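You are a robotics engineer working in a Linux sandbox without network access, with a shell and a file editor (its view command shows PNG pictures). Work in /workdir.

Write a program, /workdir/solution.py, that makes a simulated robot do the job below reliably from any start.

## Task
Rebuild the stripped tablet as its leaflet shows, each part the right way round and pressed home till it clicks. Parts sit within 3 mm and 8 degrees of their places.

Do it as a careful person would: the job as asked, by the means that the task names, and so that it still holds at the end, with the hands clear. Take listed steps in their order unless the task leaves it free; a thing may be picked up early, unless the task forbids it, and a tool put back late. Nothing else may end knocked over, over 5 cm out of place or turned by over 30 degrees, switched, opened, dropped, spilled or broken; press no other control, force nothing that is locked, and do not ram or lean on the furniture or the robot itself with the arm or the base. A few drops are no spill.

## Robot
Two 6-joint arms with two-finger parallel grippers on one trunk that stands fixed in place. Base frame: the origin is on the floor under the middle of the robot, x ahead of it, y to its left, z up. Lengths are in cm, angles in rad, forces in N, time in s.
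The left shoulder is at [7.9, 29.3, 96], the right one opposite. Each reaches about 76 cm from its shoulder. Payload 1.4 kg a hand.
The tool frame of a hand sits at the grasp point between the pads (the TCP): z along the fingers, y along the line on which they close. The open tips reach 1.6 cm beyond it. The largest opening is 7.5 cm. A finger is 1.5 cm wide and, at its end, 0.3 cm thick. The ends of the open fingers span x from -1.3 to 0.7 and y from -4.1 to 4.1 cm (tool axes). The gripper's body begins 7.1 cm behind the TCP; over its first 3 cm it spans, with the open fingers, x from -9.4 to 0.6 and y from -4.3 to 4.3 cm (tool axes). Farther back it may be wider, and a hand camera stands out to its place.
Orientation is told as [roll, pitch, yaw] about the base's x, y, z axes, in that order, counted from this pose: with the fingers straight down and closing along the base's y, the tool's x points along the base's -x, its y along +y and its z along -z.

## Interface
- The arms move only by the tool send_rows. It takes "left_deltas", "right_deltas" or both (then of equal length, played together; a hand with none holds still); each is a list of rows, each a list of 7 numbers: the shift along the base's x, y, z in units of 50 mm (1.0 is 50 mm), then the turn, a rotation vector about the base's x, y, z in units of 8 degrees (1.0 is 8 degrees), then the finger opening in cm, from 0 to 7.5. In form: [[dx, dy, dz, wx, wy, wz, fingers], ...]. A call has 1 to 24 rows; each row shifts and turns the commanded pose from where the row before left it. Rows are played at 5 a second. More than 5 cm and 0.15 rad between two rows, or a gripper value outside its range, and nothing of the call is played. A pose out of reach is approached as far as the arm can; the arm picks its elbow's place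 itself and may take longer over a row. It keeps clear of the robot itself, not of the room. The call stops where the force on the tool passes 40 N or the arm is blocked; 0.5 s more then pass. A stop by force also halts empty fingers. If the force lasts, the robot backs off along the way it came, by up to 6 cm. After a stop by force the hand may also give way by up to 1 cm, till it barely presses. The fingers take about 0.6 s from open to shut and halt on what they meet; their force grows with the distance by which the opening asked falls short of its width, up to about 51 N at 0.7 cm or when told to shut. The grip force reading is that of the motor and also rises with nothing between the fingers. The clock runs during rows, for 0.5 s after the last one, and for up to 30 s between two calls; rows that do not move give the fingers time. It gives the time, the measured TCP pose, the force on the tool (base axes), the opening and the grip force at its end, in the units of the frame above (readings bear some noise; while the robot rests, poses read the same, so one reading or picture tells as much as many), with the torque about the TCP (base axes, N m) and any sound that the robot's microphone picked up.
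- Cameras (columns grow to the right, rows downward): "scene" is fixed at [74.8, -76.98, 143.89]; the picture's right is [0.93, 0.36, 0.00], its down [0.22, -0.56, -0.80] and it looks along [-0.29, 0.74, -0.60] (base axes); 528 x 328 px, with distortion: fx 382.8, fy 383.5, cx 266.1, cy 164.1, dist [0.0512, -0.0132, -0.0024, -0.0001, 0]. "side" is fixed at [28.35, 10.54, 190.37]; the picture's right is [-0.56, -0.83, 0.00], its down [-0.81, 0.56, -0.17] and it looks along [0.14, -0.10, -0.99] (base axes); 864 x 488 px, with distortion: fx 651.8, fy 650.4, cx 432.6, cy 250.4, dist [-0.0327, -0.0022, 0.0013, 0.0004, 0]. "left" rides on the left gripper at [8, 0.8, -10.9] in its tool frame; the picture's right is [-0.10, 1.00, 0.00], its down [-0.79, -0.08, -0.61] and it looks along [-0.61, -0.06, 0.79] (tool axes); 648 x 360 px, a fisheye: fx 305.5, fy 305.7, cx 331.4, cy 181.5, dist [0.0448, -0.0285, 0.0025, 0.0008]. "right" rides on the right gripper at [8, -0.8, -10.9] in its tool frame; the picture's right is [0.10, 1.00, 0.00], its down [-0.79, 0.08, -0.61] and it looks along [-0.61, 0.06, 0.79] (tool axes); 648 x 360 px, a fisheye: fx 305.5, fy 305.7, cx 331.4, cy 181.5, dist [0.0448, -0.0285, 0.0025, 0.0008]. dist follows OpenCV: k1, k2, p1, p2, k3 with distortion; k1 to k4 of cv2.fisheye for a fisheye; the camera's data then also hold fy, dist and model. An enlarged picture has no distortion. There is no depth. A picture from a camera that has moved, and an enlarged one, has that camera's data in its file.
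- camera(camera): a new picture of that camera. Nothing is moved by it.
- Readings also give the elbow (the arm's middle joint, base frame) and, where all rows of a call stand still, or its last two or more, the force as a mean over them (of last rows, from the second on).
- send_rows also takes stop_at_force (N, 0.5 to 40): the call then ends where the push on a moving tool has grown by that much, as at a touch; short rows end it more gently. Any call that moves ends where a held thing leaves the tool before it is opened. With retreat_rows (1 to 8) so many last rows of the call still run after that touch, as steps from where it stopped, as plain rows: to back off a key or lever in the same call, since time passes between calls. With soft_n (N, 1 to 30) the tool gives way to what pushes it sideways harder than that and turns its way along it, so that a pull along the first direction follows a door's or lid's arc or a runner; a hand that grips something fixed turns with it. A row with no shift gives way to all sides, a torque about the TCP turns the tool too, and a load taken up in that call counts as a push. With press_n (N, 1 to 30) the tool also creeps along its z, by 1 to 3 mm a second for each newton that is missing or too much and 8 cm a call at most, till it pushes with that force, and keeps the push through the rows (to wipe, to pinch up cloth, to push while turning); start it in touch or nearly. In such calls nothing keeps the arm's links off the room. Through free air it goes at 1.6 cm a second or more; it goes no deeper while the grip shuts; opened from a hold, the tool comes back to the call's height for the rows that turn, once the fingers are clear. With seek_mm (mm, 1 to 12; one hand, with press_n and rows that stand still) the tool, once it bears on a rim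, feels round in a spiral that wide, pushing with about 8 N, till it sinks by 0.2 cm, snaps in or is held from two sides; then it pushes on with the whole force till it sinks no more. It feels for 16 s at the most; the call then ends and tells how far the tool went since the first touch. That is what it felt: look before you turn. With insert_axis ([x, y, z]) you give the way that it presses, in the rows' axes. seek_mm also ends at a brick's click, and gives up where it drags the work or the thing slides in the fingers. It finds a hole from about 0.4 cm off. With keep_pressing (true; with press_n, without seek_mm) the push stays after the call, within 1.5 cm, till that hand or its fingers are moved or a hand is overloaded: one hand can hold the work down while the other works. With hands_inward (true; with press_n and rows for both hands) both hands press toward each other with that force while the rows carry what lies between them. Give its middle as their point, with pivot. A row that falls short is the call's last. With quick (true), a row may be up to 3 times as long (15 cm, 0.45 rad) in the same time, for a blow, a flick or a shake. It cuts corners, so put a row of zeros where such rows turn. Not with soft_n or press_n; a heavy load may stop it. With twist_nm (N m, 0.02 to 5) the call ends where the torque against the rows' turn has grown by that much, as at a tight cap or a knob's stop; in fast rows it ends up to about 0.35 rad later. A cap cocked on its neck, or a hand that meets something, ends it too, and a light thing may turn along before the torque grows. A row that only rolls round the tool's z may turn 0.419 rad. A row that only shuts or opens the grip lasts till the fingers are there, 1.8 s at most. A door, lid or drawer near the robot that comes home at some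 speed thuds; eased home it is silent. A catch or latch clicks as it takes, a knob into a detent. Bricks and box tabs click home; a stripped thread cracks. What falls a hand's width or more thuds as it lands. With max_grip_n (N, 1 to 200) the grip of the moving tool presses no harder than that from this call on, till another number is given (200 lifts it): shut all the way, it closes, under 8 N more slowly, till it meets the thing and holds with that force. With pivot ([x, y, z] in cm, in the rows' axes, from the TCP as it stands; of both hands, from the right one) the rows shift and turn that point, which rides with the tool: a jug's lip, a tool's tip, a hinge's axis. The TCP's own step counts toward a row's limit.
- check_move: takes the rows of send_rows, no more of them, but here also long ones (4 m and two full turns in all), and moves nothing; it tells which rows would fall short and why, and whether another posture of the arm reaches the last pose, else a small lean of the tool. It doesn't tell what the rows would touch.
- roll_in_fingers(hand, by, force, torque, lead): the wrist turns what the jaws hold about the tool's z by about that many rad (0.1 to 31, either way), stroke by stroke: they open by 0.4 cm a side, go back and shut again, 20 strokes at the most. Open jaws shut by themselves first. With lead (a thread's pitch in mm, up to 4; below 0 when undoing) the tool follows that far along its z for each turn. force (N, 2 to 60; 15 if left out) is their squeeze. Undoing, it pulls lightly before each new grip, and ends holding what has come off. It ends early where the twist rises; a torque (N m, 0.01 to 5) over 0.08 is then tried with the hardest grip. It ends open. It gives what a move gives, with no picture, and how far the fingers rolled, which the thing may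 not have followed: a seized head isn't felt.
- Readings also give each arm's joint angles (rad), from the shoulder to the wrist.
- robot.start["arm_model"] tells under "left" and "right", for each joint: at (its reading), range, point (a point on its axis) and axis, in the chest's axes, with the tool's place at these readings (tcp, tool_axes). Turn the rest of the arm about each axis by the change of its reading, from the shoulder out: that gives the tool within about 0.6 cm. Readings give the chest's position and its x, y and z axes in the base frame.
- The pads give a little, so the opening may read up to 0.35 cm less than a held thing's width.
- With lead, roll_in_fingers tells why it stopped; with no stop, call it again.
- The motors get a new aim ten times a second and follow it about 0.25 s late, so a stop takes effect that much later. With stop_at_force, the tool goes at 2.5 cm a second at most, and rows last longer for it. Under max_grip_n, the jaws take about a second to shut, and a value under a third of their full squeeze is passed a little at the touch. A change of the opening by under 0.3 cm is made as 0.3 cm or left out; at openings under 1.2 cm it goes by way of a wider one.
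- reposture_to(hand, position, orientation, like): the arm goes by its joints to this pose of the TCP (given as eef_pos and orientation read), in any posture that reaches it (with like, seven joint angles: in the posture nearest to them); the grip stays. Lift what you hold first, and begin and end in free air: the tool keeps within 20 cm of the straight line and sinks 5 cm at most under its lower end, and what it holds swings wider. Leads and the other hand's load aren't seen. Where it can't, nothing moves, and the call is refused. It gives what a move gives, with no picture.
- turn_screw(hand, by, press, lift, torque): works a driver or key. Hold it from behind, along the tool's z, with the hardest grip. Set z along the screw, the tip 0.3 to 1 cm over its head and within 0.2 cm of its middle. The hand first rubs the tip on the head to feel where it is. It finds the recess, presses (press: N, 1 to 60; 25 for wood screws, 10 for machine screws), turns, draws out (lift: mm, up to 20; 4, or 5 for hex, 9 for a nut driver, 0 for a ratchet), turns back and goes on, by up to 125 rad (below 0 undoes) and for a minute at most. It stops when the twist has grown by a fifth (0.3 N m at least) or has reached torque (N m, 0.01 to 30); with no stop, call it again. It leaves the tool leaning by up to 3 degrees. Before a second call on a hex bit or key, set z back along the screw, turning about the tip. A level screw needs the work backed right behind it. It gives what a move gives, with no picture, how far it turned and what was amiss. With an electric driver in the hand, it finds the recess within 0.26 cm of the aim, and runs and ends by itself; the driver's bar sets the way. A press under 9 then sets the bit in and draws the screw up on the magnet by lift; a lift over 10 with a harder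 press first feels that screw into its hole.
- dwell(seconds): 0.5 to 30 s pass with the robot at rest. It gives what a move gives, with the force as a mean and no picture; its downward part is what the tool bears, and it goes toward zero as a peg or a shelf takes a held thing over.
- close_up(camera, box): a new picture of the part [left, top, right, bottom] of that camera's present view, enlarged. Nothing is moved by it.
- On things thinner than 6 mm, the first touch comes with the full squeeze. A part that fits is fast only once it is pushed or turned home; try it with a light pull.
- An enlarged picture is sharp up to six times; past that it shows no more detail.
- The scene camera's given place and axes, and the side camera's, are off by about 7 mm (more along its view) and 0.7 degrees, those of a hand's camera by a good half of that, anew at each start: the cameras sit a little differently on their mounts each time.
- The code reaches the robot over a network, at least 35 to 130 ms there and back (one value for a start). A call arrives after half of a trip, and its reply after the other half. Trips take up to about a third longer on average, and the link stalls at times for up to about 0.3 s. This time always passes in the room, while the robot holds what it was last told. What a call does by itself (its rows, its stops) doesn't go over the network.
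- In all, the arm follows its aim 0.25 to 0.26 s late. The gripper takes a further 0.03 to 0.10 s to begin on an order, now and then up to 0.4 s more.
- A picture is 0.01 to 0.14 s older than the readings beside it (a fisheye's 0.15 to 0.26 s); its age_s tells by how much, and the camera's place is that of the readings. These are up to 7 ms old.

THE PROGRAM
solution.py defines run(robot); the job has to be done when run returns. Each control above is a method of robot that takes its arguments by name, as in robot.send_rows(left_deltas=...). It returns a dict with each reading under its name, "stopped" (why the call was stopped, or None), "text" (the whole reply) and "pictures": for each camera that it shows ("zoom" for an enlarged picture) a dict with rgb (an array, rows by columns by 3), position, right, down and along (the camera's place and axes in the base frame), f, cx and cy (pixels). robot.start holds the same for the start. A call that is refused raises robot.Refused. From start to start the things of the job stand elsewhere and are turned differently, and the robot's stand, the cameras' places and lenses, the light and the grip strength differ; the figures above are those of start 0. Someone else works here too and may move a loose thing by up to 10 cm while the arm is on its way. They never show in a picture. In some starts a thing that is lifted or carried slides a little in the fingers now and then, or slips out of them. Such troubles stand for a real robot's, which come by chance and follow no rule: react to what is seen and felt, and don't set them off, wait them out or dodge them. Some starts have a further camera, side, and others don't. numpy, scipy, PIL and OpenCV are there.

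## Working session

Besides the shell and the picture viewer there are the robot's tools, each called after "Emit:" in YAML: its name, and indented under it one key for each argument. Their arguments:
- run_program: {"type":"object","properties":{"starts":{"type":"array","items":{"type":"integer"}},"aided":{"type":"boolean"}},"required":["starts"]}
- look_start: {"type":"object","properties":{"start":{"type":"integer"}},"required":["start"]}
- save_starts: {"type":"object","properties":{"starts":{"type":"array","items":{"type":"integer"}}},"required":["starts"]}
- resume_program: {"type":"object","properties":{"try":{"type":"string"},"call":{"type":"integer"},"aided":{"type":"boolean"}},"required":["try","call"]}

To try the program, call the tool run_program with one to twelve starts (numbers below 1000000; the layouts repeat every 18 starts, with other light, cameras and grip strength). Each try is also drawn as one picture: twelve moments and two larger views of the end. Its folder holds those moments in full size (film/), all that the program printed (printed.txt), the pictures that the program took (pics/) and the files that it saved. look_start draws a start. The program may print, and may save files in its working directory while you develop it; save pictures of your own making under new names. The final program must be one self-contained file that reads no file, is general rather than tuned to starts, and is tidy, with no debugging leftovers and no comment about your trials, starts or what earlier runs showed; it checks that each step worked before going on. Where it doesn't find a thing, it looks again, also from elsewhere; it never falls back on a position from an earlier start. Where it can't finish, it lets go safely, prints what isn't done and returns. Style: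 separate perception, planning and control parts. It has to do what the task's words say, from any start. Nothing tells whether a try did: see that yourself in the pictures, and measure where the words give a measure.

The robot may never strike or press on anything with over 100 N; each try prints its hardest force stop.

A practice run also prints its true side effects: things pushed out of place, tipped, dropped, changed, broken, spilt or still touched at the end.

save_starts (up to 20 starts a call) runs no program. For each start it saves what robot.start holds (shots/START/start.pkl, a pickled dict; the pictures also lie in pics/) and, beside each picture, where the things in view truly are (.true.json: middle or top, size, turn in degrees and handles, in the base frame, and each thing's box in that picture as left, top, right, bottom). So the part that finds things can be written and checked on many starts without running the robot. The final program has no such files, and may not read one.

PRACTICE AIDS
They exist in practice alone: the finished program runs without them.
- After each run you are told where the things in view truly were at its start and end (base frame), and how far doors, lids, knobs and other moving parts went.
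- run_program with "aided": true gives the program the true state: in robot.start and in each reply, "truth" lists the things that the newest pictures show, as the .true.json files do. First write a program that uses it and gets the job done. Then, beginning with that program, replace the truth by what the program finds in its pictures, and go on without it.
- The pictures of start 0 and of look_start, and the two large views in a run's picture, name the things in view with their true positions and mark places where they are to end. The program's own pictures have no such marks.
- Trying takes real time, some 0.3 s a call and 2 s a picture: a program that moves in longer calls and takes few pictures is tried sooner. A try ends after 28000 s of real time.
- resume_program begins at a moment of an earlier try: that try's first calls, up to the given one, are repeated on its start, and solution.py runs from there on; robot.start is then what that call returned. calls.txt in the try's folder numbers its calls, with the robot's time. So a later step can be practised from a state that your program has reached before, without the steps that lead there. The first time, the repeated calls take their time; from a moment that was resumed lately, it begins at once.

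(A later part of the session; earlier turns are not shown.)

View /workdir/v/a.png

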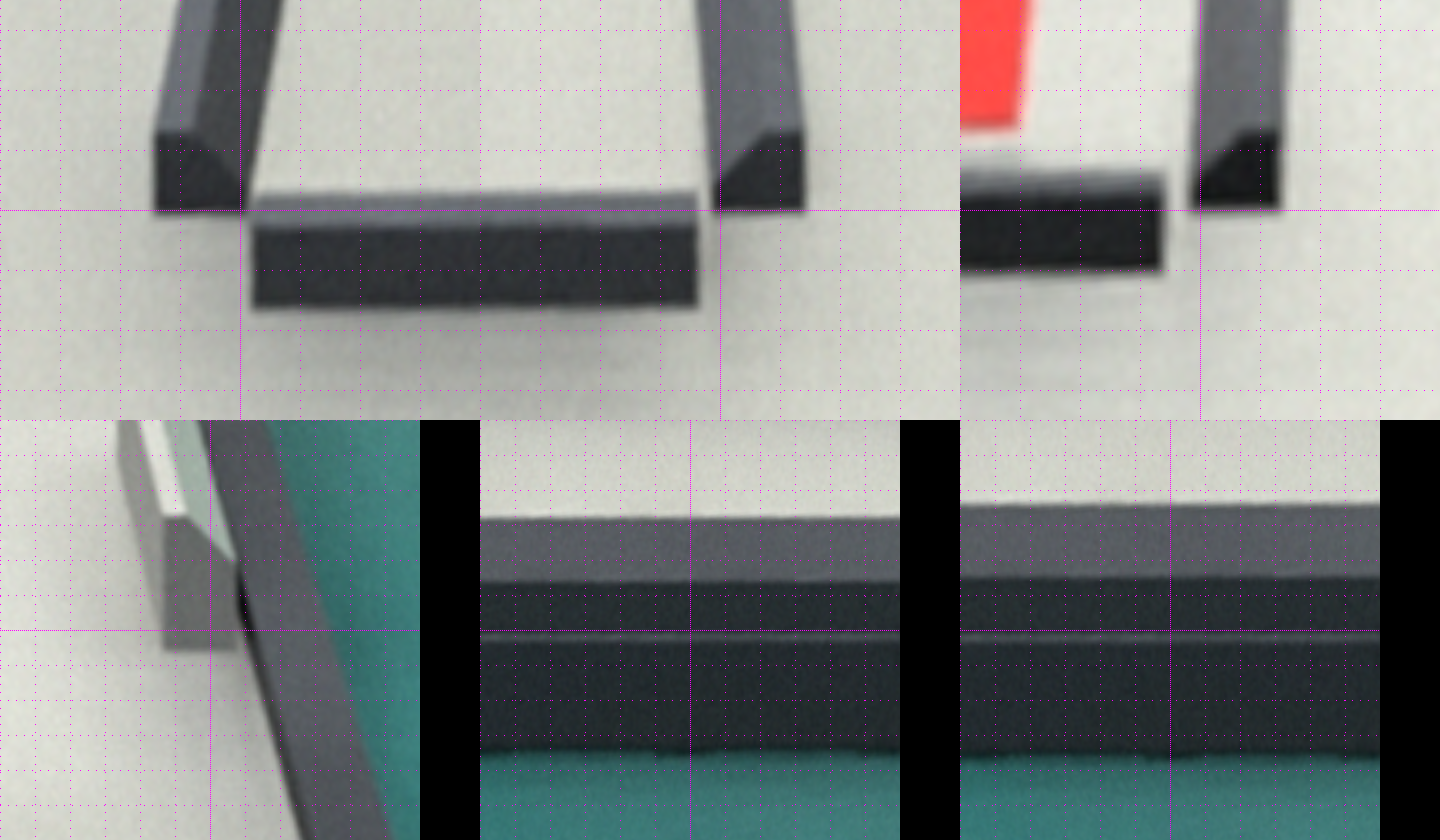

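```bash
cd /workdir && ls -la . src && cat src/00_head.py src/10_catalogue.py
```

```text
.:
total 144
drwxr-xr-x  9 agent agent  4096 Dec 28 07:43 .
drwxr-xr-x 22 root  root   4096 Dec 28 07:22 ..
drwxr-xr-x  2 agent agent  4096 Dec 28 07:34 __pycache__
-rw-r--r--  1 agent agent 27854 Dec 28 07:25 alltrue.txt
-rw-r--r--  1 agent agent  1999 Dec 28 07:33 an1.py
-rw-r--r--  1 agent agent   749 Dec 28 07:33 an2.py
-rw-r--r--  1 agent agent   146 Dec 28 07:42 build.py
-rw-r--r--  1 agent agent   655 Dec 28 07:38 cal1.py
-rw-r--r--  1 agent agent  2229 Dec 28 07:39 cal2.py
-rw-r--r--  1 agent agent 25211 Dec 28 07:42 core.py
-rw-r--r--  1 agent agent  3924 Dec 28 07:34 devlib.py
-rw-r--r--  1 agent agent  1483 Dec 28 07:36 geo.py
-rw-r--r--  1 agent agent   710 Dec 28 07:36 mont.py
drwxr-xr-x  2 agent agent  4096 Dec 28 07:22 pics
drwxr-xr-x  7 agent agent  4096 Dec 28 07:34 runs
drwxr-xr-x 40 agent agent  4096 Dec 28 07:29 shots
-rw-r--r--  1 agent agent  2079 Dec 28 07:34 solution.py
drwxr-xr-x  2 agent agent  4096 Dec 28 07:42 src
drwxr-xr-x  3 agent agent  4096 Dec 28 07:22 start0
-rw-r--r--  1 agent agent   620 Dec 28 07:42 t1.py
-rw-r--r--  1 agent agent  1285 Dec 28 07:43 t2.py
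drwxr-xr-x  2 agent agent  4096 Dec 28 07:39 v
-rw-r--r--  1 agent agent  1328 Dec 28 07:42 vt.py

src:
total 40
drwxr-xr-x 2 agent agent  4096 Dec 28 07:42 .
drwxr-xr-x 9 agent agent  4096 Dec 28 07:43 ..
-rw-r--r-- 1 agent agent  2015 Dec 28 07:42 00_head.py
-rw-r--r-- 1 agent agent 10596 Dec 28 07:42 10_catalogue.py
-rw-r--r-- 1 agent agent 12601 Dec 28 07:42 20_vision.py
"""Rebuild the stripped tablet in the order of its leaflet.

Layout of this file
  geometry    rigid transforms
  catalogue   shape, print and seat of every part, and the order of the leaflet
  perception  pictures, search and edge fitting of the catalogue's models
  planning    arm kinematics, choice of hand and grip
  control     friction-aware arm motion, looking, picking, placing, pressing
  job         the leaflet's steps with their checks and retries

Lengths are in cm, angles in rad, forces in N.
"""
import itertools
from collections import namedtuple

import cv2
import numpy as np
from scipy.spatial.transform import Rotation


# ============================================================================
# Geometry
# ============================================================================

def pose(xyz=(0, 0, 0), rot=None):
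    """A 4x4 transform from a position and a rotation matrix."""
    T = np.eye(4)
    T[:3, 3] = xyz
    if rot is not None:
        T[:3, :3] = rot
    return T


def turn(rotvec):
    return cv2.Rodrigues(np.asarray(rotvec, float))[0]


def rotvec(R):
    return Rotation.from_matrix(R[:3, :3]).as_rotvec()


def flat(x, y, z=0.0, yaw=0.0):
    """The pose of a thing that lies level."""
    return pose((x, y, z), turn((0, 0, yaw)))


def inv(T):
    return pose(-T[:3, :3].T @ T[:3, 3], T[:3, :3].T)


def apply(T, points):
    return np.asarray(points, float) @ T[:3, :3].T + T[:3, 3]


def step(xi):
    """A small motion (shift, rotation vector) as a transform."""
    return pose(xi[:3], turn(xi[3:]))


def unstep(T):
    return np.r_[T[:3, 3], rotvec(T)]


def wrap(angle):
    return (angle + np.pi) % (2 * np.pi) - np.pi


def yaw_of(T):
    return np.arctan2(T[1, 0] - T[0, 1], T[0, 0] + T[1, 1])


def tilt_of(T):
    return np.arccos(np.clip(T[2, 2], -1, 1))


def levelled(T, z=None):
    return flat(T[0, 3], T[1, 3], T[2, 3] if z is None else z, yaw_of(T))


def unit(v):
    return v / np.maximum(np.linalg.norm(v, axis=-1, keepdims=True), 1e-9)


# ============================================================================
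# Catalogue
# ============================================================================
# A model is a pile of upright prisms in painting order; a print is a prism of
# no height. Its frame lies at the middle of its underside, turned as in the
# leaflet: x to the right, y towards the main board's end, z up.

Block = namedtuple("Block", "outline z0 z1 colour shiny")

BLACK, DARK, SILVER, WHITE = (35, 35, 37), (66, 66, 70), (190, 190, 190), (215, 212, 208)
GOLD, ORANGE, RED, YELLOW = (200, 170, 75), (195, 100, 35), (180, 50, 48), (195, 170, 55)
GREEN, BLUE, PURPLE = (55, 125, 72), (55, 92, 150), (118, 68, 145)
GREY, MAT, BENCH = (165, 165, 165), (52, 98, 94), (195, 190, 170)


def rounded(x, y, w, h, r=0.0):
    """Anticlockwise outline of a rectangle with rounded corners."""
    if r == 0:
        return np.array([(x + w / 2, y + h / 2), (x - w / 2, y + h / 2),
                         (x - w / 2, y - h / 2), (x + w / 2, y - h / 2)])
    rx, ry = min(r, w / 2), min(r, h / 2)
    count = 3 if r < 0.2 else 5 if r < 1.5 else 10
    points = []
    for k, (sx, sy) in enumerate(((1, 1), (-1, 1), (-1, -1), (1, -1))):
        for a in np.linspace(k, k + 1, count) * np.pi / 2:
            points.append((x + sx * (w / 2 - rx) + rx * np.cos(a),
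                           y + sy * (h / 2 - ry) + ry * np.sin(a)))
    points = np.array(points)
    return points[np.linalg.norm(points - np.roll(points, 1, 0), axis=1) > 1e-6]


def box(x, y, w, h, z0, z1, colour, r=0.0, shiny=False):
    return Block(rounded(x, y, w, h, r), z0, z1, colour, shiny)


def mark(x, y, w, h, z, colour, r=0.0):
    return box(x, y, w, h, z, z, colour, r)


def fence(x, y, w, h, z0, z1, thick, colour):
    """The guide walls round a seat; long sides have only their ends walled."""
    walls = []
    for side in (-1, 1):
        gap = side * (0.05 + thick / 2)
        for at, length in ([(0, w)] if w < 2.4 else [(w / 2 - 0.3, 0.6), (0.3 - w / 2, 0.6)]):
            walls.append(box(x + at, y + side * h / 2 + gap, length, thick, z0, z1, colour))
        for at, length in ([(0, h)] if h < 2.4 else [(h / 2 - 0.3, 0.6), (0.3 - h / 2, 0.6)]):
            walls.append(box(x + side * w / 2 + gap, y + at, thick, length, z0, z1, colour))
    return walls


class Model:
    """Blocks, with points along their edges for fitting them to a picture."""

    def __init__(self, blocks):
        self.blocks = blocks
        rows = []
        for index, b in enumerate(blocks):
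            for start, end in zip(b.outline, np.roll(b.outline, -1, 0)):
                length = np.linalg.norm(end - start)
                count = max(1, int(length / 0.1))
                at = start + np.outer((np.arange(count) + 0.5) / count, end - start)
                for lower, z in enumerate((b.z1, b.z0) if b.z1 > b.z0 else (b.z1,)):
                    rest = (z, *(end - start) / length, 0, index, lower)
                    rows.append(np.c_[at, np.tile(rest, (count, 1))])
        rows = np.vstack(rows)
        self.points, self.tangents = rows[:, :3], rows[:, 3:6]
        self.owner, self.lower = rows[:, 6].astype(int), rows[:, 7] > 0
        self.shiny = np.array([b.shiny for b in blocks])[self.owner]
        self.low, self.high = self.points.min(0), self.points.max(0)
        self.size = self.high - self.low
        self.radius = np.linalg.norm(self.points[:, :2], axis=1).max()


def main_board():
    top = 0.16
    return Model([box(0, 0, 9.2, 4.0, 0, top, (50, 103, 62), 0.2),
                  mark(0, 0, 5.8, 3.8, top, (38, 92, 52)),
                  mark(-1.4, 0.55, 1.63, 1.22, top, BLACK), mark(1.8, 0.6, 1.05, 1.15, top, BLACK),
                  mark(0, -1.22, 1.3, 0.55, top, GOLD),
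                  *fence(-1.4, 0.6, 2.6, 2.2, top, 0.28, 0.1, SILVER),
                  *fence(1.8, 0.6, 1.8, 2.2, top, 0.28, 0.1, SILVER)])


def socket_board():
    return Model([box(0, 0, 4.4, 1.6, 0, 0.3, BLUE, 0.1), mark(0, 0.43, 1.02, 0.47, 0.3, GOLD),
                  box(0, -0.44, 0.86, 0.68, 0.3, 0.6, SILVER, 0.05, True)])


def shield_can(w):
    holes = [mark(i * w * 0.228, j * 0.5, w * 0.092, 0.2, 0.3, (55, 55, 60), 1.0)
             for i in (-1, 0, 1) for j in (-1, 0, 1)]
    return Model([box(0, 0, w, 2.2, 0, 0.3, SILVER, 0.08, True), *holes])


def heat_sink():
    return Model([box(0, 0, 5.6, 2.2, 0, 0.25, (215, 125, 65))])


def ribbon():
    top = 0.4
    arrow = Block(np.array([(0, 4.3), (-0.42, 3.45), (0.42, 3.45)]), top, top, WHITE, False)
    return Model([box(0, -5.0, 1.4, 0.7, 0, top, BLACK), box(0, 5.0, 1.4, 0.7, 0, top, DARK, 0, True),
                  box(0, 0, 1.2, 9.3, top - 0.05, top, (180, 100, 32)), arrow])


def modem():
    pins = [mark(0.2 * k - 0.9, -1.25, 0.12, 0.38, 0.15, (215, 195, 120)) for k in range(10)]
    return Model([box(0, 0, 2.2, 3.0, 0, 0.15, (50, 78, 130), 0.1), *pins,
                  box(0, 0.3, 2.1, 2.3, 0.15, 0.42, WHITE, 0.08),
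                  mark(0.02, 0, 0.8, 0.88, 0.42, (85, 85, 85))])


def selfie_camera():
    return Model([box(0, 0, 1.1, 1.6, 0, 0.55, PURPLE, 0.1), mark(0, 0.2, 0.34, 0.34, 0.55, WHITE, 1.0),
                  mark(0, -0.58, 0.92, 0.36, 0.55, (175, 100, 65))])


def rear_camera():
    return Model([box(0, 0, 1.4, 1.9, 0, 0.7, BLACK, 0.1), mark(0, -0.72, 1.22, 0.36, 0.7, (185, 110, 68))])


def motor():
    return Model([box(0, 0, 1.3, 1.3, 0, 0.5, RED, 0.65), mark(0, 0, 1.0, 1.0, 0.5, SILVER, 0.5)])


def headphone_socket():
    return Model([box(0, 0, 1.6, 1.0, 0, 0.6, GREEN, 0.1), mark(0.48, 0, 0.42, 0.82, 0.6, (220, 200, 100))])


def antenna():
    top, copper = 0.55, (175, 135, 65)
    trace = [(-1.15, 0.03, 0.11, 0.6), (-0.86, 0.27, 0.68, 0.11), (-0.56, 0, 0.11, 0.64),
             (-0.29, -0.27, 0.64, 0.11), (-0.02, 0, 0.11, 0.64), (0.26, 0.27, 0.66, 0.11)]
    return Model([box(0, 0, 2.8, 1.0, 0, top, (205, 200, 190), 0.1), mark(0.98, 0, 0.52, 0.52, top, RED, 0.26),
                  *[mark(*t, top, copper) for t in trace]])


def speaker():
    top = 0.7
    slots = [mark(0, 0.16 + 0.232 * k, 1.1, 0.11, top, BLACK) for k in range(6)]
    return Model([box(0, 0, 2.0, 3.6, 0, top, (45, 45, 45), 0.15), mark(0, 0.72, 1.56, 1.66, top, SILVER, 0.3),
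                  *slots, mark(-0.36, -1.42, 0.37, 0.36, top, GOLD), mark(0.36, -1.42, 0.37, 0.36, top, GOLD)])


def battery():
    top = 0.7
    return Model([box(0, 0, 5.6, 8.4, 0, top, (185, 183, 182), 0.15, True),
                  mark(0, 3.94, 5.42, 0.33, top, YELLOW), mark(0, -3.94, 5.42, 0.33, top, YELLOW),
                  mark(0, 3.95, 1.6, 0.5, top, RED), mark(1.52, 2.62, 1.31, 1.31, top, (115, 113, 112))])


def cover():
    top = 1.2
    feet = [mark(sx * 10.8, sy * 6.8, 2.0, 2.0, top + 0.05, ORANGE, 0.7)
            for sx, sy in ((-1, -1), (1, -1), (1, 1))]
    slots = [mark(sx * 9.2, -5.0 + 0.3 * (k - 2.5) + 0.45, 1.4, 0.12, top, BLACK) for sx in (-1, 1) for k in range(6)]
    return Model([box(0, 0, 24, 16, 0, top, DARK, 1.2), *feet, *slots,
                  mark(-11.2, 7.2, 1.2, 1.2, top + 0.05, ORANGE, 0.4),
                  mark(-9.2, 5.6, 1.68, 1.68, top, SILVER, 0.84), mark(-9.2, 5.6, 1.3, 1.3, top, BLACK, 0.65),
                  box(0, 0, 2.5, 6.4, top + 0.1, top + 2.6, ORANGE, 0.2)])


MODELS = {
    "main board": main_board(), "socket board": socket_board(),
    "large can": shield_can(2.6), "small can": shield_can(1.8),
    "heat sink": heat_sink(), "ribbon": ribbon(), "modem": modem(),
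    "selfie camera": selfie_camera(), "rear camera": rear_camera(),
    "motor": motor(), "headphone socket": headphone_socket(),
    "antenna": antenna(), "speaker": speaker(), "battery": battery(), "cover": cover(),
}

# The leaflet's steps in order: the kind of part, the middle of its underside
# in the shell (whose frame lies on its floor), and the colour that marks it.
Seat = namedtuple("Seat", "kind at colour")
SEATS = [
    Seat("main board", (0, 5.4, 0), GREEN), Seat("socket board", (0, -6.6, 0), BLUE),
    Seat("large can", (-1.4, 6.0, 0.16), None), Seat("small can", (1.8, 6.0, 0.16), None),
    Seat("heat sink", (0, 6.0, 0.46), None),
    Seat("ribbon", (0, -1.0, 0.16), None),
    Seat("modem", (-9.4, 1.4, 0), WHITE), Seat("selfie camera", (-6.4, 6.2, 0), PURPLE),
    Seat("rear camera", (-9.2, 5.6, 0), BLACK),
    Seat("motor", (8.4, -1.0, 0), RED), Seat("headphone socket", (10.6, 0.2, 0), GREEN),
    Seat("antenna", (7.4, 6.6, 0), (205, 190, 145)), Seat("antenna", (9.6, 3.6, 0), (205, 190, 145)),
    Seat("speaker", (-9.2, -5.0, 0), BLACK), Seat("speaker", (9.2, -5.0, 0), BLACK),
    Seat("battery", (-4.0, -1.2, 0), YELLOW), Seat("battery", (4.0, -1.2, 0), YELLOW),
    Seat("cover", (0, 0, 0.1), None),
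]

MAT_TOP = 74.2          # height of the work mat
SHELL_FLOOR = 0.35      # the shell's floor above the mat
WALL_TOP = 0.2          # guide walls above that floor
TRAY_FLOOR = 0.4        # a tray's floor above the mat
PEDESTAL = 0.8          # a pedestal's top above the tray's floor


def shell():
    blocks = [box(0, 0, 24, 16, -SHELL_FLOOR, 0.1, DARK, 1.2), mark(0, 0, 23.64, 15.64, 0.1, GREY, 1.02)]
    for seat in SEATS:
        if seat.colour:
            (x, y, _), (w, h, _) = seat.at, MODELS[seat.kind].size
            blocks += [mark(x, y, 0.6 * w, 0.6 * h, 0, seat.colour), *fence(x, y, w, h, 0, WALL_TOP, 0.15, DARK)]
    return Model(blocks)


def tray(rows):
    """A tray's model and its pedestals as (kind, x, y); parts lie 3 cm apart in centred rows."""
    sizes = [np.array([MODELS[kind].size[:2] for kind in row]) for row in rows]
    widths = [s[:, 0].sum() + 3 * (len(s) - 1) for s in sizes]
    depth = sum(s[:, 1].max() + 3 for s in sizes) - 3
    blocks, places = [box(0, 0, max(widths) + 1.6, depth + 1.6, -TRAY_FLOOR, 0, GREY, 0.5)], []
    y = -depth / 2
    for row, size, width in zip(rows, sizes, widths):
        x, middle = -width / 2, y + size[:, 1].max() / 2
        for kind, (w, h) in zip(row, size):
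            places.append((kind, x + w / 2, middle))
            blocks.append(box(x + w / 2, middle, max(w - 1, 0.8), max(h - 1, 0.8), 0, PEDESTAL, (58, 98, 138)))
            x += w + 3
        y += size[:, 1].max() + 3
    return Model(blocks), places


MODELS["shell"] = shell()
TRAYS = {}
MODELS["large tray"], TRAYS["large tray"] = tray([
    ["large can", "small can", "heat sink", "modem"], ["main board", "socket board", "motor"],
    ["battery", "battery", "ribbon"]])
MODELS["small tray"], TRAYS["small tray"] = tray([
    ["rear camera", "selfie camera", "headphone socket", "antenna"], ["speaker", "speaker", "antenna"]])
```

```bash
cd /workdir && cat src/20_vision.py && cat devlib.py vt.py geo.py build.py
```

```text
# ============================================================================
# Perception
# ============================================================================
# Bodies are (model, pose) pairs. Everything here works in the camera's frame
# unless a camera pose is passed along.

class Picture:
    """A picture with its lens. `hidden` marks pixels that the fingers cover."""

    def __init__(self, data):
        self.rgb = np.asarray(data["rgb"]).astype(np.float32)
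        self.shape = self.rgb.shape[:2]
        self.f = np.array([data["f"], data.get("fy", data["f"])], float)
        self.c = np.array([data["cx"], data["cy"]], float)
        self.lens = data.get("model")
        self.dist = np.array(data["dist"], float) if self.lens else None
        axes = np.c_[data["right"], data["down"], data["along"]]
        self.told = pose(data["position"], Rotation.from_matrix(axes).as_matrix())
        self.hidden = np.zeros(self.shape, bool)
        self._levels = {}

    def project(self, points):
        points = np.asarray(points, float)
        xy = points[..., :2] / np.maximum(points[..., 2:], 0.5)
        r2 = (xy ** 2).sum(-1, keepdims=True)
        if self.lens == "fisheye":
            r = np.sqrt(r2) + 1e-9
            a = np.arctan(r)
            xy = xy * a * np.polyval(np.r_[self.dist[3::-1], 1], np.minimum(a, 1.25) ** 2) / r
        elif self.lens:
            k1, k2, p1, p2, k3 = self.dist
            r2, x, y = np.minimum(r2, 1.5), xy[..., :1], xy[..., 1:]
            xy = xy * np.polyval([k3, k2, k1, 1], r2) + np.concatenate(
                [2 * p1 * x * y + p2 * (r2 + 2 * x * x), p1 * (r2 + 2 * y * y) + 2 * p2 * x * y], -1)
        return xy * self.f + self.c

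    def shows(self, uv, margin=0):
        """Which pixels lie in the picture and clear of the fingers."""
        h, w = self.shape
        u, v = uv[..., 0], uv[..., 1]
        inside = (u >= margin) & (v >= margin) & (u < w - 1 - margin) & (v < h - 1 - margin)
        return inside & ~self.hidden[np.clip(v, 0, h - 1).astype(int), np.clip(u, 0, w - 1).astype(int)]

    def blurred(self, scale):
        if scale not in self._levels:
            self._levels[scale] = cv2.GaussianBlur(self.rgb, (0, 0), 0.8 * scale)
        return self._levels[scale]


def sample(image, uv, interpolation=cv2.INTER_LINEAR):
    """The image's values at an array of pixel places."""
    grid = uv.reshape(len(uv), -1, 2).astype(np.float32)
    out = cv2.remap(image, grid, None, interpolation, borderMode=cv2.BORDER_REPLICATE)
    return out.reshape(uv.shape[:-1] + image.shape[2:])


def render(bodies, project, shape, up, background=MAT):
    """Paint bodies from the lowest up. Returns colours and, per pixel, the
    number of the face that shows: 2 * block for a top, one more for a side."""
    colours = np.empty(shape + (3,), np.float32)
    colours[:] = background
    faces = np.full(shape, -1, np.float32)
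    firsts = np.cumsum([0] + [len(model.blocks) for model, _ in bodies])

    def paint(uv, colour, face):
        outline = np.round(np.clip(uv, -4000, 4000) * 16).astype(np.int32)
        cv2.fillConvexPoly(colours, outline, colour, shift=4)
        cv2.fillConvexPoly(faces, outline, float(face), shift=4)

    heights = [up @ T[:3, 3] + (model.low[2] if model.low[2] < 0 else 0) for model, T in bodies]
    for k in np.argsort(heights, kind="stable"):
        model, T = bodies[k]
        for index, b in enumerate(model.blocks, firsts[k]):
            n = len(b.outline)
            points = apply(T, np.c_[np.tile(b.outline, (2, 1)), np.repeat([b.z1, b.z0], n)])
            if points[:, 2].max() < 1:
                continue
            uv = project(points)
            if (uv.max(0) < 0).any() or (uv.min(0) > shape[::-1]).any():
                continue
            if b.z1 > b.z0:
                hull = cv2.convexHull(uv.astype(np.float32))[:, 0]
                paint(hull, tuple(0.55 * v for v in b.colour), 2 * index + 1)
            paint(uv[:n], b.colour, 2 * index)
    return colours, faces


Edges = namedtuple("Edges", "points normals places strength body")
Fit = namedtuple("Fit", "pose score count spread shares")


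def find_edges(picture, group, context, scale, reach):
    """Where the picture shows the edges that the group's bodies should make.

    For each visible edge point, up to three places along its normal (as
    normal . pixel) at which the colour changes in the expected way."""
    up = group[0][1][:3, 2]
    shape = tuple(int(np.ceil(n / scale)) for n in picture.shape)
    colours, faces = render(group + context, lambda p: picture.project(p) / scale, shape, up)
    parts, first = [], 0
    for k, (model, T) in enumerate(group):
        per_point = 0.1 * picture.f[0] / max(np.linalg.norm(T[:3, 3]), 8.0)
        every = slice(None, None, max(1, int(round(3.5 * scale / per_point))))
        parts.append(np.c_[apply(T, model.points[every]), model.tangents[every] @ T[:3, :3].T,
                           2 * (first + model.owner[every]) + model.lower[every], model.shiny[every],
                           np.full(len(model.points[every]), k)])
        first += len(model.blocks)
    rows = np.vstack(parts)
    uv = picture.project(rows[:, :3])
    keep = (rows[:, 2] > 2) & picture.shows(uv, 2 * scale)
    rows, uv = rows[keep], uv[keep]
    if len(rows) < 4:
        return None
    along = unit(picture.project(rows[:, :3] + 0.01 * rows[:, 3:6]) - uv)
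    normals = np.c_[-along[:, 1], along[:, 0]]
    probe = uv[:, None] / scale + normals[:, None] * np.array([-1.2, 1.9])[:, None]
    face, colour = sample(faces, probe, cv2.INTER_NEAREST), sample(colours, probe, cv2.INTER_NEAREST)
    change = colour[:, 1] - colour[:, 0]
    contrast = np.linalg.norm(change, axis=1)
    any_sign = (face[:, 1] < 0) | (rows[:, 7] > 0)
    keep = (face[:, 0] == rows[:, 6]) & (face[:, 1] != face[:, 0]) & (any_sign | (contrast > 38))
    keep &= picture.shows(uv + 3 * scale * normals) & picture.shows(uv - 3 * scale * normals)
    if keep.sum() < 4:
        return None
    rows, uv, along, normals, change, any_sign = (a[keep] for a in (rows, uv, along, normals, change, any_sign))

    offsets = np.arange(-reach - 2, reach + 3) * scale
    grid = (uv[:, None, None] + normals[:, None, None] * offsets[:, None, None]
            + along[:, None, None] * (np.array([-1.3, 0, 1.3]) * scale)[:, None])
    profile = sample(picture.blurred(scale), grid).mean(2)
    slope = profile[:, 2:] - profile[:, :-2]
    size = np.linalg.norm(slope, axis=2)
    agree = (slope * unit(change)[:, None]).sum(2)
    response = np.where(any_sign[:, None], size, np.maximum(agree, 0))
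    left, mid, right = response[:, :-2], response[:, 1:-1], response[:, 2:]
    peak = (mid > left) & (mid >= right) & (mid > 9) & (mid > 0.55 * size[:, 1:-1])
    peak &= mid > 0.25 * mid.max(1, keepdims=True)
    shift = 0.5 * (left - right) / np.minimum(left - 2 * mid + right, -1e-6)
    best = np.argsort(-mid * peak, axis=1)[:, :3]
    places = np.take_along_axis(offsets[2:-2] + shift * scale, best, 1) + (uv * normals).sum(1)[:, None]
    strength = np.take_along_axis(np.minimum(mid / 30, 1) * peak, best, 1)
    return Edges(rows[:, :3], normals, places, strength, rows[:, 8].astype(int))


def fit(picture, group, pivot, sigma, context=(), slack=0.3, start=None):
    """Move a rigid group of bodies till its edges lie on the picture's.

    The group's poses are given relative to the frame `pivot`, whose expected
    pose in the camera's frame is known to `sigma` (three shifts and three
    turns in that frame). `slack` is how far off the first guess may look, in
    cm. The result holds the fitted pivot, the share of edges that matched (in
    all and per body), their number and the remaining uncertainty."""
    T = pivot if start is None else start
    prior = np.diag(1 / np.square(sigma))
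    pixels = slack * picture.f[0] / np.linalg.norm((T @ group[0][1])[:3, 3])
    scales = [s for s in (8, 4, 2) if pixels > 3 * s]
    stages = [(s, 7, 4.0) for s in scales] + [(1, 7, 3.0), (1, 4, 1.2)]
    for scale, reach, width in stages:
        edges = find_edges(picture, [(m, T @ P) for m, P in group], list(context), scale, reach)
        if edges is None:
            return Fit(T, 0.0, 0, np.asarray(sigma, float), np.zeros(len(group)))
        local = apply(inv(T), edges.points)
        for tolerance in np.geomspace(width, 0.9, 6) * scale:
            points = apply(T, local)
            uv = picture.project(points)
            gaps = edges.places - (uv * edges.normals).sum(1)[:, None]
            weights = edges.strength / (1 + (gaps / tolerance) ** 2) ** 2
            choice = weights.argmax(1)[:, None]
            gap, weight = np.take_along_axis(gaps, choice, 1)[:, 0], np.take_along_axis(weights, choice, 1)[:, 0]
            pull = np.stack([((picture.project(points + 0.01 * axis) - uv) * edges.normals).sum(1) / 0.01
                             for axis in T[:3, :3].T], 1)
            J = np.c_[pull, np.cross(local, pull)]
            weight = weight / (1.5 * scale) ** 2
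            information = J.T @ (J * weight[:, None]) + prior
            T = T @ step(np.linalg.solve(information, J.T @ (weight * gap) - prior @ unstep(inv(pivot) @ T)))
    hit = ((np.abs(gaps) < 1.5) & (edges.strength > 0)).any(1)
    shares = np.array([hit[edges.body == k].mean() if (edges.body == k).sum() > 5 else np.nan
                       for k in range(len(group))])
    return Fit(T, hit.mean(), int(hit.sum()), np.sqrt(np.diag(np.linalg.inv(information))), shares)


def edge_field(rgb, floor):
    """Colour gradients of about unit length, with hue weighed above brightness."""
    log = np.log(cv2.GaussianBlur(rgb, (0, 0), 1.0) + 25)
    channels = cv2.transform(log, np.array([[0.33, 0.34, 0.33], [1.4, -1.4, 0], [0.6, 0.6, -1.2]]))
    gx, gy = (cv2.Sobel(channels, cv2.CV_32F, dx, 1 - dx, scale=1 / 8) for dx in (1, 0))
    size = np.sqrt((gx ** 2 + gy ** 2).sum(2, keepdims=True) + floor ** 2)
    return gx / size, gy / size


def search(picture, camera, group, centre, reach, yaws, density, backgrounds=(MAT,), count=3):
    """Likely poses of a level group within `reach` of `centre` (its frame's
    place in the base frame), best first, as (score, pose)."""
    radius = max(model.radius + np.linalg.norm(P[:2, 3]) for model, P in group) + 3 / density
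    model, P = group[0]
    plane = centre[2] + P[2, 3] + model.blocks[0].z1
    eye, view = camera[:3, 3], inv(camera)
    half, span = int(radius * density) + 1, int(reach * density) + 1
    axis = np.arange(-half - span, half + span + 1) / density
    ground = np.stack(np.broadcast_arrays(centre[0] + axis[:, None], centre[1] + axis, plane), -1)
    points = apply(view, ground)
    uv = picture.project(points)
    seen = picture.shows(uv) & (points[..., 2] > 2)
    if not seen.any():
        return []
    shrink = picture.f[0] / np.median(np.linalg.norm(points[seen], axis=1)) / density
    top = sample(picture.blurred(max(1, int(0.5 * shrink))), uv)
    seen = cv2.erode(seen.astype(np.float32), np.ones((5, 5)))
    field = [g * seen[..., None] for g in edge_field(top, 0.025)]

    def onto_plane(points):
        rays = points @ camera[:3, :3].T
        spot = eye[:2] + rays[:, :2] * (plane - eye[2]) / np.minimum(rays[:, 2:], -0.1)
        return ((spot - centre[:2]) * density + half)[:, ::-1] * 2 + 0.5

    found = []
    for yaw, background in itertools.product(yaws, backgrounds):
        T = view @ flat(*centre, yaw)
        size = 2 * half + 1
        colours, _ = render([(m, T @ P) for m, P in group], onto_plane, (2 * size, 2 * size), T[:3, 2], background)
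        template = edge_field(cv2.resize(colours, (size, size), interpolation=cv2.INTER_AREA), 0.04)
        energy = sum((g ** 2).sum(2) for g in template)
        match = sum(cv2.matchTemplate(a, b, cv2.TM_CCORR) for a, b in zip(field, template))
        match /= cv2.matchTemplate(seen, energy, cv2.TM_CCORR) + 0.25 * energy.sum()
        for _ in range(count):
            i, j = np.unravel_index(match.argmax(), match.shape)
            found.append((1.25 * match[i, j], flat(centre[0] + (i - span) / density,
                                                   centre[1] + (j - span) / density, centre[2], yaw)))
            cv2.circle(match, (int(j), int(i)), int(0.4 * half) + 1, -1.0, -1)
    found.sort(key=lambda item: -item[0])
    distinct = []
    for score, T in found:
        if all(np.linalg.norm(T[:2, 3] - U[:2, 3]) > 0.4 * radius or abs(wrap(yaw_of(T) - yaw_of(U))) > 0.6
               for _, U in distinct):
            distinct.append((score, T))
    return distinct[:count]

import numpy as np, pickle, json, time, os
from scipy.spatial.transform import Rotation as Rot
from PIL import Image
R0=np.diag([-1.,1.,-1.])
def rot_of(rpy): return Rot.from_euler('xyz',rpy).as_matrix()@R0
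class Arm:
    def __init__(s,robot,side):
        s.r=robot; s.side=side; s.last=robot.start
        s.p=np.array(s.last[side+'_eef_pos']); s.R=rot_of(s.last[side+'_orientation']); s.w=s.last[side+'_width']
    def meas(s):
        return np.array(s.last[s.side+'_eef_pos']), rot_of(s.last[s.side+'_orientation'])
    def rows(s,rows,**kw):
        t=time.time()
        s.last=s.r.send_rows(**{s.side+'_deltas':[list(map(float,r)) for r in rows]},**kw)
        s.dt=time.time()-t
        return s.last
    def goto(s,p,R=None,w=None,step=3.0,hold=0,frm=None,**kw):
        if R is None: R=s.R
        if w is not None: s.w=w
        p=np.array(p,float)
        p0,Rq=(s.p,s.R) if frm is None else frm
        d=p-p0; rv=Rot.from_matrix(R@Rq.T).as_rotvec()
        n=int(max(1,np.ceil(np.linalg.norm(d)/step),np.ceil(np.linalg.norm(rv)/0.13)))
        rows=[list(d/n/5)+list(np.degrees(rv)/n/8)+[s.w]]*n+[[0]*6+[s.w]]*hold
        for i in range(0,len(rows),24): r=s.rows(rows[i:i+24],**kw)
        s.p,s.R=p,R
        return r
    def rep(s,tag=''):
        p,R=s.meas()
        print(tag,'t=%.1f'%s.last['clock'],'cmd',s.p.round(2),'err',(p-s.p).round(2),'rerr',np.degrees(Rot.from_matrix(R@s.R.T).as_rotvec()).round(1),'F',s.last[s.side+'_ft_force'],'w',s.last[s.side+'_width'],s.last[s.side+'_grip_force'],s.last['stopped'],'dt %.1f'%getattr(s,'dt',0),flush=True)
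def save(r,name):
    out={k:v for k,v in r.items() if k!='pictures'}
    out['pictures']={c:dict(p) for c,p in r['pictures'].items()}
    pickle.dump(out,open(name+'.pkl','wb'))
    for c,p in out['pictures'].items(): Image.fromarray(p['rgb']).save(f'{name}_{c}.png')
def yawR(deg): return rot_of([0,0,np.radians(deg)])

IDX=[0,1,3,4,5,6]
class Kin:
    def __init__(s,start,side):
        m=start['arm_model'][side]
        s.q0=np.array(m['at'])[IDX]; s.pt=np.array(m['point'])[IDX]; ax=np.array(m['axis'])[IDX]; s.ax=ax/np.linalg.norm(ax,axis=1)[:,None]
        s.rng=np.array(m['range'])[IDX]
        s.c=np.array(start['chest position']); s.C=np.array(start['chest axes']).T
        s.tcp=np.array(m['tcp']); s.R=Rot.from_matrix(np.array(m['tool_axes']).T).as_matrix()
    def fk(s,q,jac=False):
        R=s.C.copy(); t=s.c.copy(); P=[];A=[]
        for i in range(6):
            P.append(R@s.pt[i]+t); A.append(R@s.ax[i])
            Ri=Rot.from_rotvec(s.ax[i]*(q[i]-s.q0[i])).as_matrix()
            t=t+R@(s.pt[i]-Ri@s.pt[i]); R=R@Ri
        p=R@s.tcp+t; Rt=R@s.R
        if not jac: return p,Rt
        A=np.array(A);P=np.array(P)
        return p,Rt,np.vstack([np.cross(A,p-P).T,A.T])
    def ik(s,p,R,q):
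        q=np.array(q,float)
        for it in range(30):
            p1,R1,J=s.fk(q,True)
            e=np.r_[p-p1,Rot.from_matrix(R@R1.T).as_rotvec()]
            d=np.linalg.solve(J,e); m=np.abs(d).max()
            q+=d*min(1,0.3/max(m,1e-9))
            if m<1e-7: break
        return q
def qread(r,side): return np.array(r[side+'_joint angles'])[IDX]

import cv2
def project(p,X):
    X=np.atleast_2d(X)-p['position']; c=np.c_[X@p['right'],X@p['down'],X@p['along']]
    K=np.array([[p['f'],0,p['cx']],[0,p.get('fy',p['f']),p['cy']],[0,0,1.]])
    m=p.get('model')
    if m=='fisheye': return cv2.fisheye.projectPoints(c[None],np.zeros(3),np.zeros(3),K,np.array(p['dist'],float))[0][0]
    return cv2.projectPoints(c,np.zeros(3),np.zeros(3),K,np.array(p['dist'],float) if m else None)[0][:,0]
def zoom_at(robot,cam,pic,X,half,name):
    u=project(pic,np.array(X,float))[0]; H,W=pic['rgb'].shape[:2]
    hx,hy=half
    box=[max(0,u[0]-hx),max(0,u[1]-hy),min(W,u[0]+hx),min(H,u[1]+hy)]
    try:
        r=robot.close_up(camera=cam,box=[int(b) for b in box]); save(r,name)
    except robot.Refused as e: print(name,'refused',e)
from core import *
import pickle,time
from PIL import Image
from mont import mont
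def loadpic(f,c=None):
    r=pickle.load(open(f,'rb'))['pictures']; return Picture(r[c] if c else list(r.values())[0])
def overlay(pic,group,context=(),up=1,reach=4):
    im=cv2.resize(pic.rgb.astype(np.uint8),None,fx=up,fy=up,interpolation=cv2.INTER_CUBIC)
    im[cv2.resize(pic.hidden.astype(np.uint8),None,fx=up,fy=up)>0]+=np.uint8([40,0,0])
    e=find_edges(pic,list(group),list(context),1,reach)
    if e is None: return im
    uv=pic.project(e.points); gaps=e.places-(uv*e.normals).sum(1)[:,None]; hit=((abs(gaps)<1.5)&(e.strength>0)).any(1)
    for (u,v),h in zip(uv,hit):
        u,v=int(round((u+.5)*up-.5)),int(round((v+.5)*up-.5))
        im[max(v-(up>1),0):v+1,max(u-(up>1),0):u+1]=(0,255,0) if h else (255,0,255)
        if not h: im[v:v+2,u:u+2]=(255,0,255)
    return im
def tray_group(name,skip=('battery',)):
    return [(MODELS[name],np.eye(4))]+[(MODELS[k],flat(x,y,PEDESTAL)) for k,x,y in TRAYS[name] if k not in skip]
def acquire(pic,group,W,reach=4,density=4,yr=.16,sig=(2,2,2,.1,.1,.1)):
    c=search(pic,pic.told,group,W[:3,3],reach,yaw_of(W)+np.arange(-yr,yr+.01,.08),density)
    fs=[fit(pic,group,inv(pic.told)@T,sig,slack=.9) for s,T in c[:2]]
    k=int(np.argmax([f.count*f.score for f in fs])); return c[k][0],fs[k]
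from devlib import *
def load(f,c=None):
    r=pickle.load(open(f,'rb'))['pictures']; return r[c] if c else list(r.values())[0]
def rect(p,c,yaw,z,half,ppc):
    """top view in the object's frame (x right, y up)"""
    nx,ny=int(2*half[0]*ppc),int(2*half[1]*ppc)
    u=(np.arange(nx)+.5)/ppc-half[0]; v=half[1]-(np.arange(ny)+.5)/ppc
    U,V=np.meshgrid(u,v); a=np.radians(yaw)
    X=np.c_[(c[0]+U*np.cos(a)-V*np.sin(a)).ravel(),(c[1]+U*np.sin(a)+V*np.cos(a)).ravel(),np.full(U.size,z)]
    m=project(p,X).reshape(ny,nx,2).astype(np.float32)
    return cv2.remap(p['rgb'],m[...,0],m[...,1],cv2.INTER_CUBIC)
def grid(im,half,ppc,step=1):
    im=im.copy()
    for x in np.arange(-int(half[0]),half[0],step):
        u=int(round((x+half[0])*ppc-.5)); im[::6,u]=(255,0,255); cv2.putText(im,f'{x:g}',(u+2,10),0,.35,(255,0,255),1)
    for y in np.arange(-int(half[1]),half[1],step):
        v=min(im.shape[0]-1,int(round((half[1]-y)*ppc-.5))); im[v,::6]=(255,0,255); cv2.putText(im,f'{y:g}',(2,v-2),0,.35,(255,0,255),1)
    return im
def back(p,uv,z):
    uv=np.atleast_2d(np.array(uv,float))
    K=np.array([[p['f'],0,p['cx']],[0,p.get('fy',p['f']),p['cy']],[0,0,1.]]); m=p.get('model')
    if m=='fisheye': n=cv2.fisheye.undistortPoints(uv[None],K,np.array(p['dist'],float))[0]
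    else: n=cv2.undistortPoints(uv[None],K,np.array(p['dist'],float) if m else None)[:,0]
    d=n[:,:1]*p['right']+n[:,1:]*p['down']+p['along']
    return p['position']+d*((z-p['position'][2])/d[:,2])[:,None]
import glob,sys
src=''.join(open(f).read() for f in sorted(glob.glob('/workdir/src/*.py')))
open('/workdir/core.py','w').write(src.rstrip()+'\n')
```

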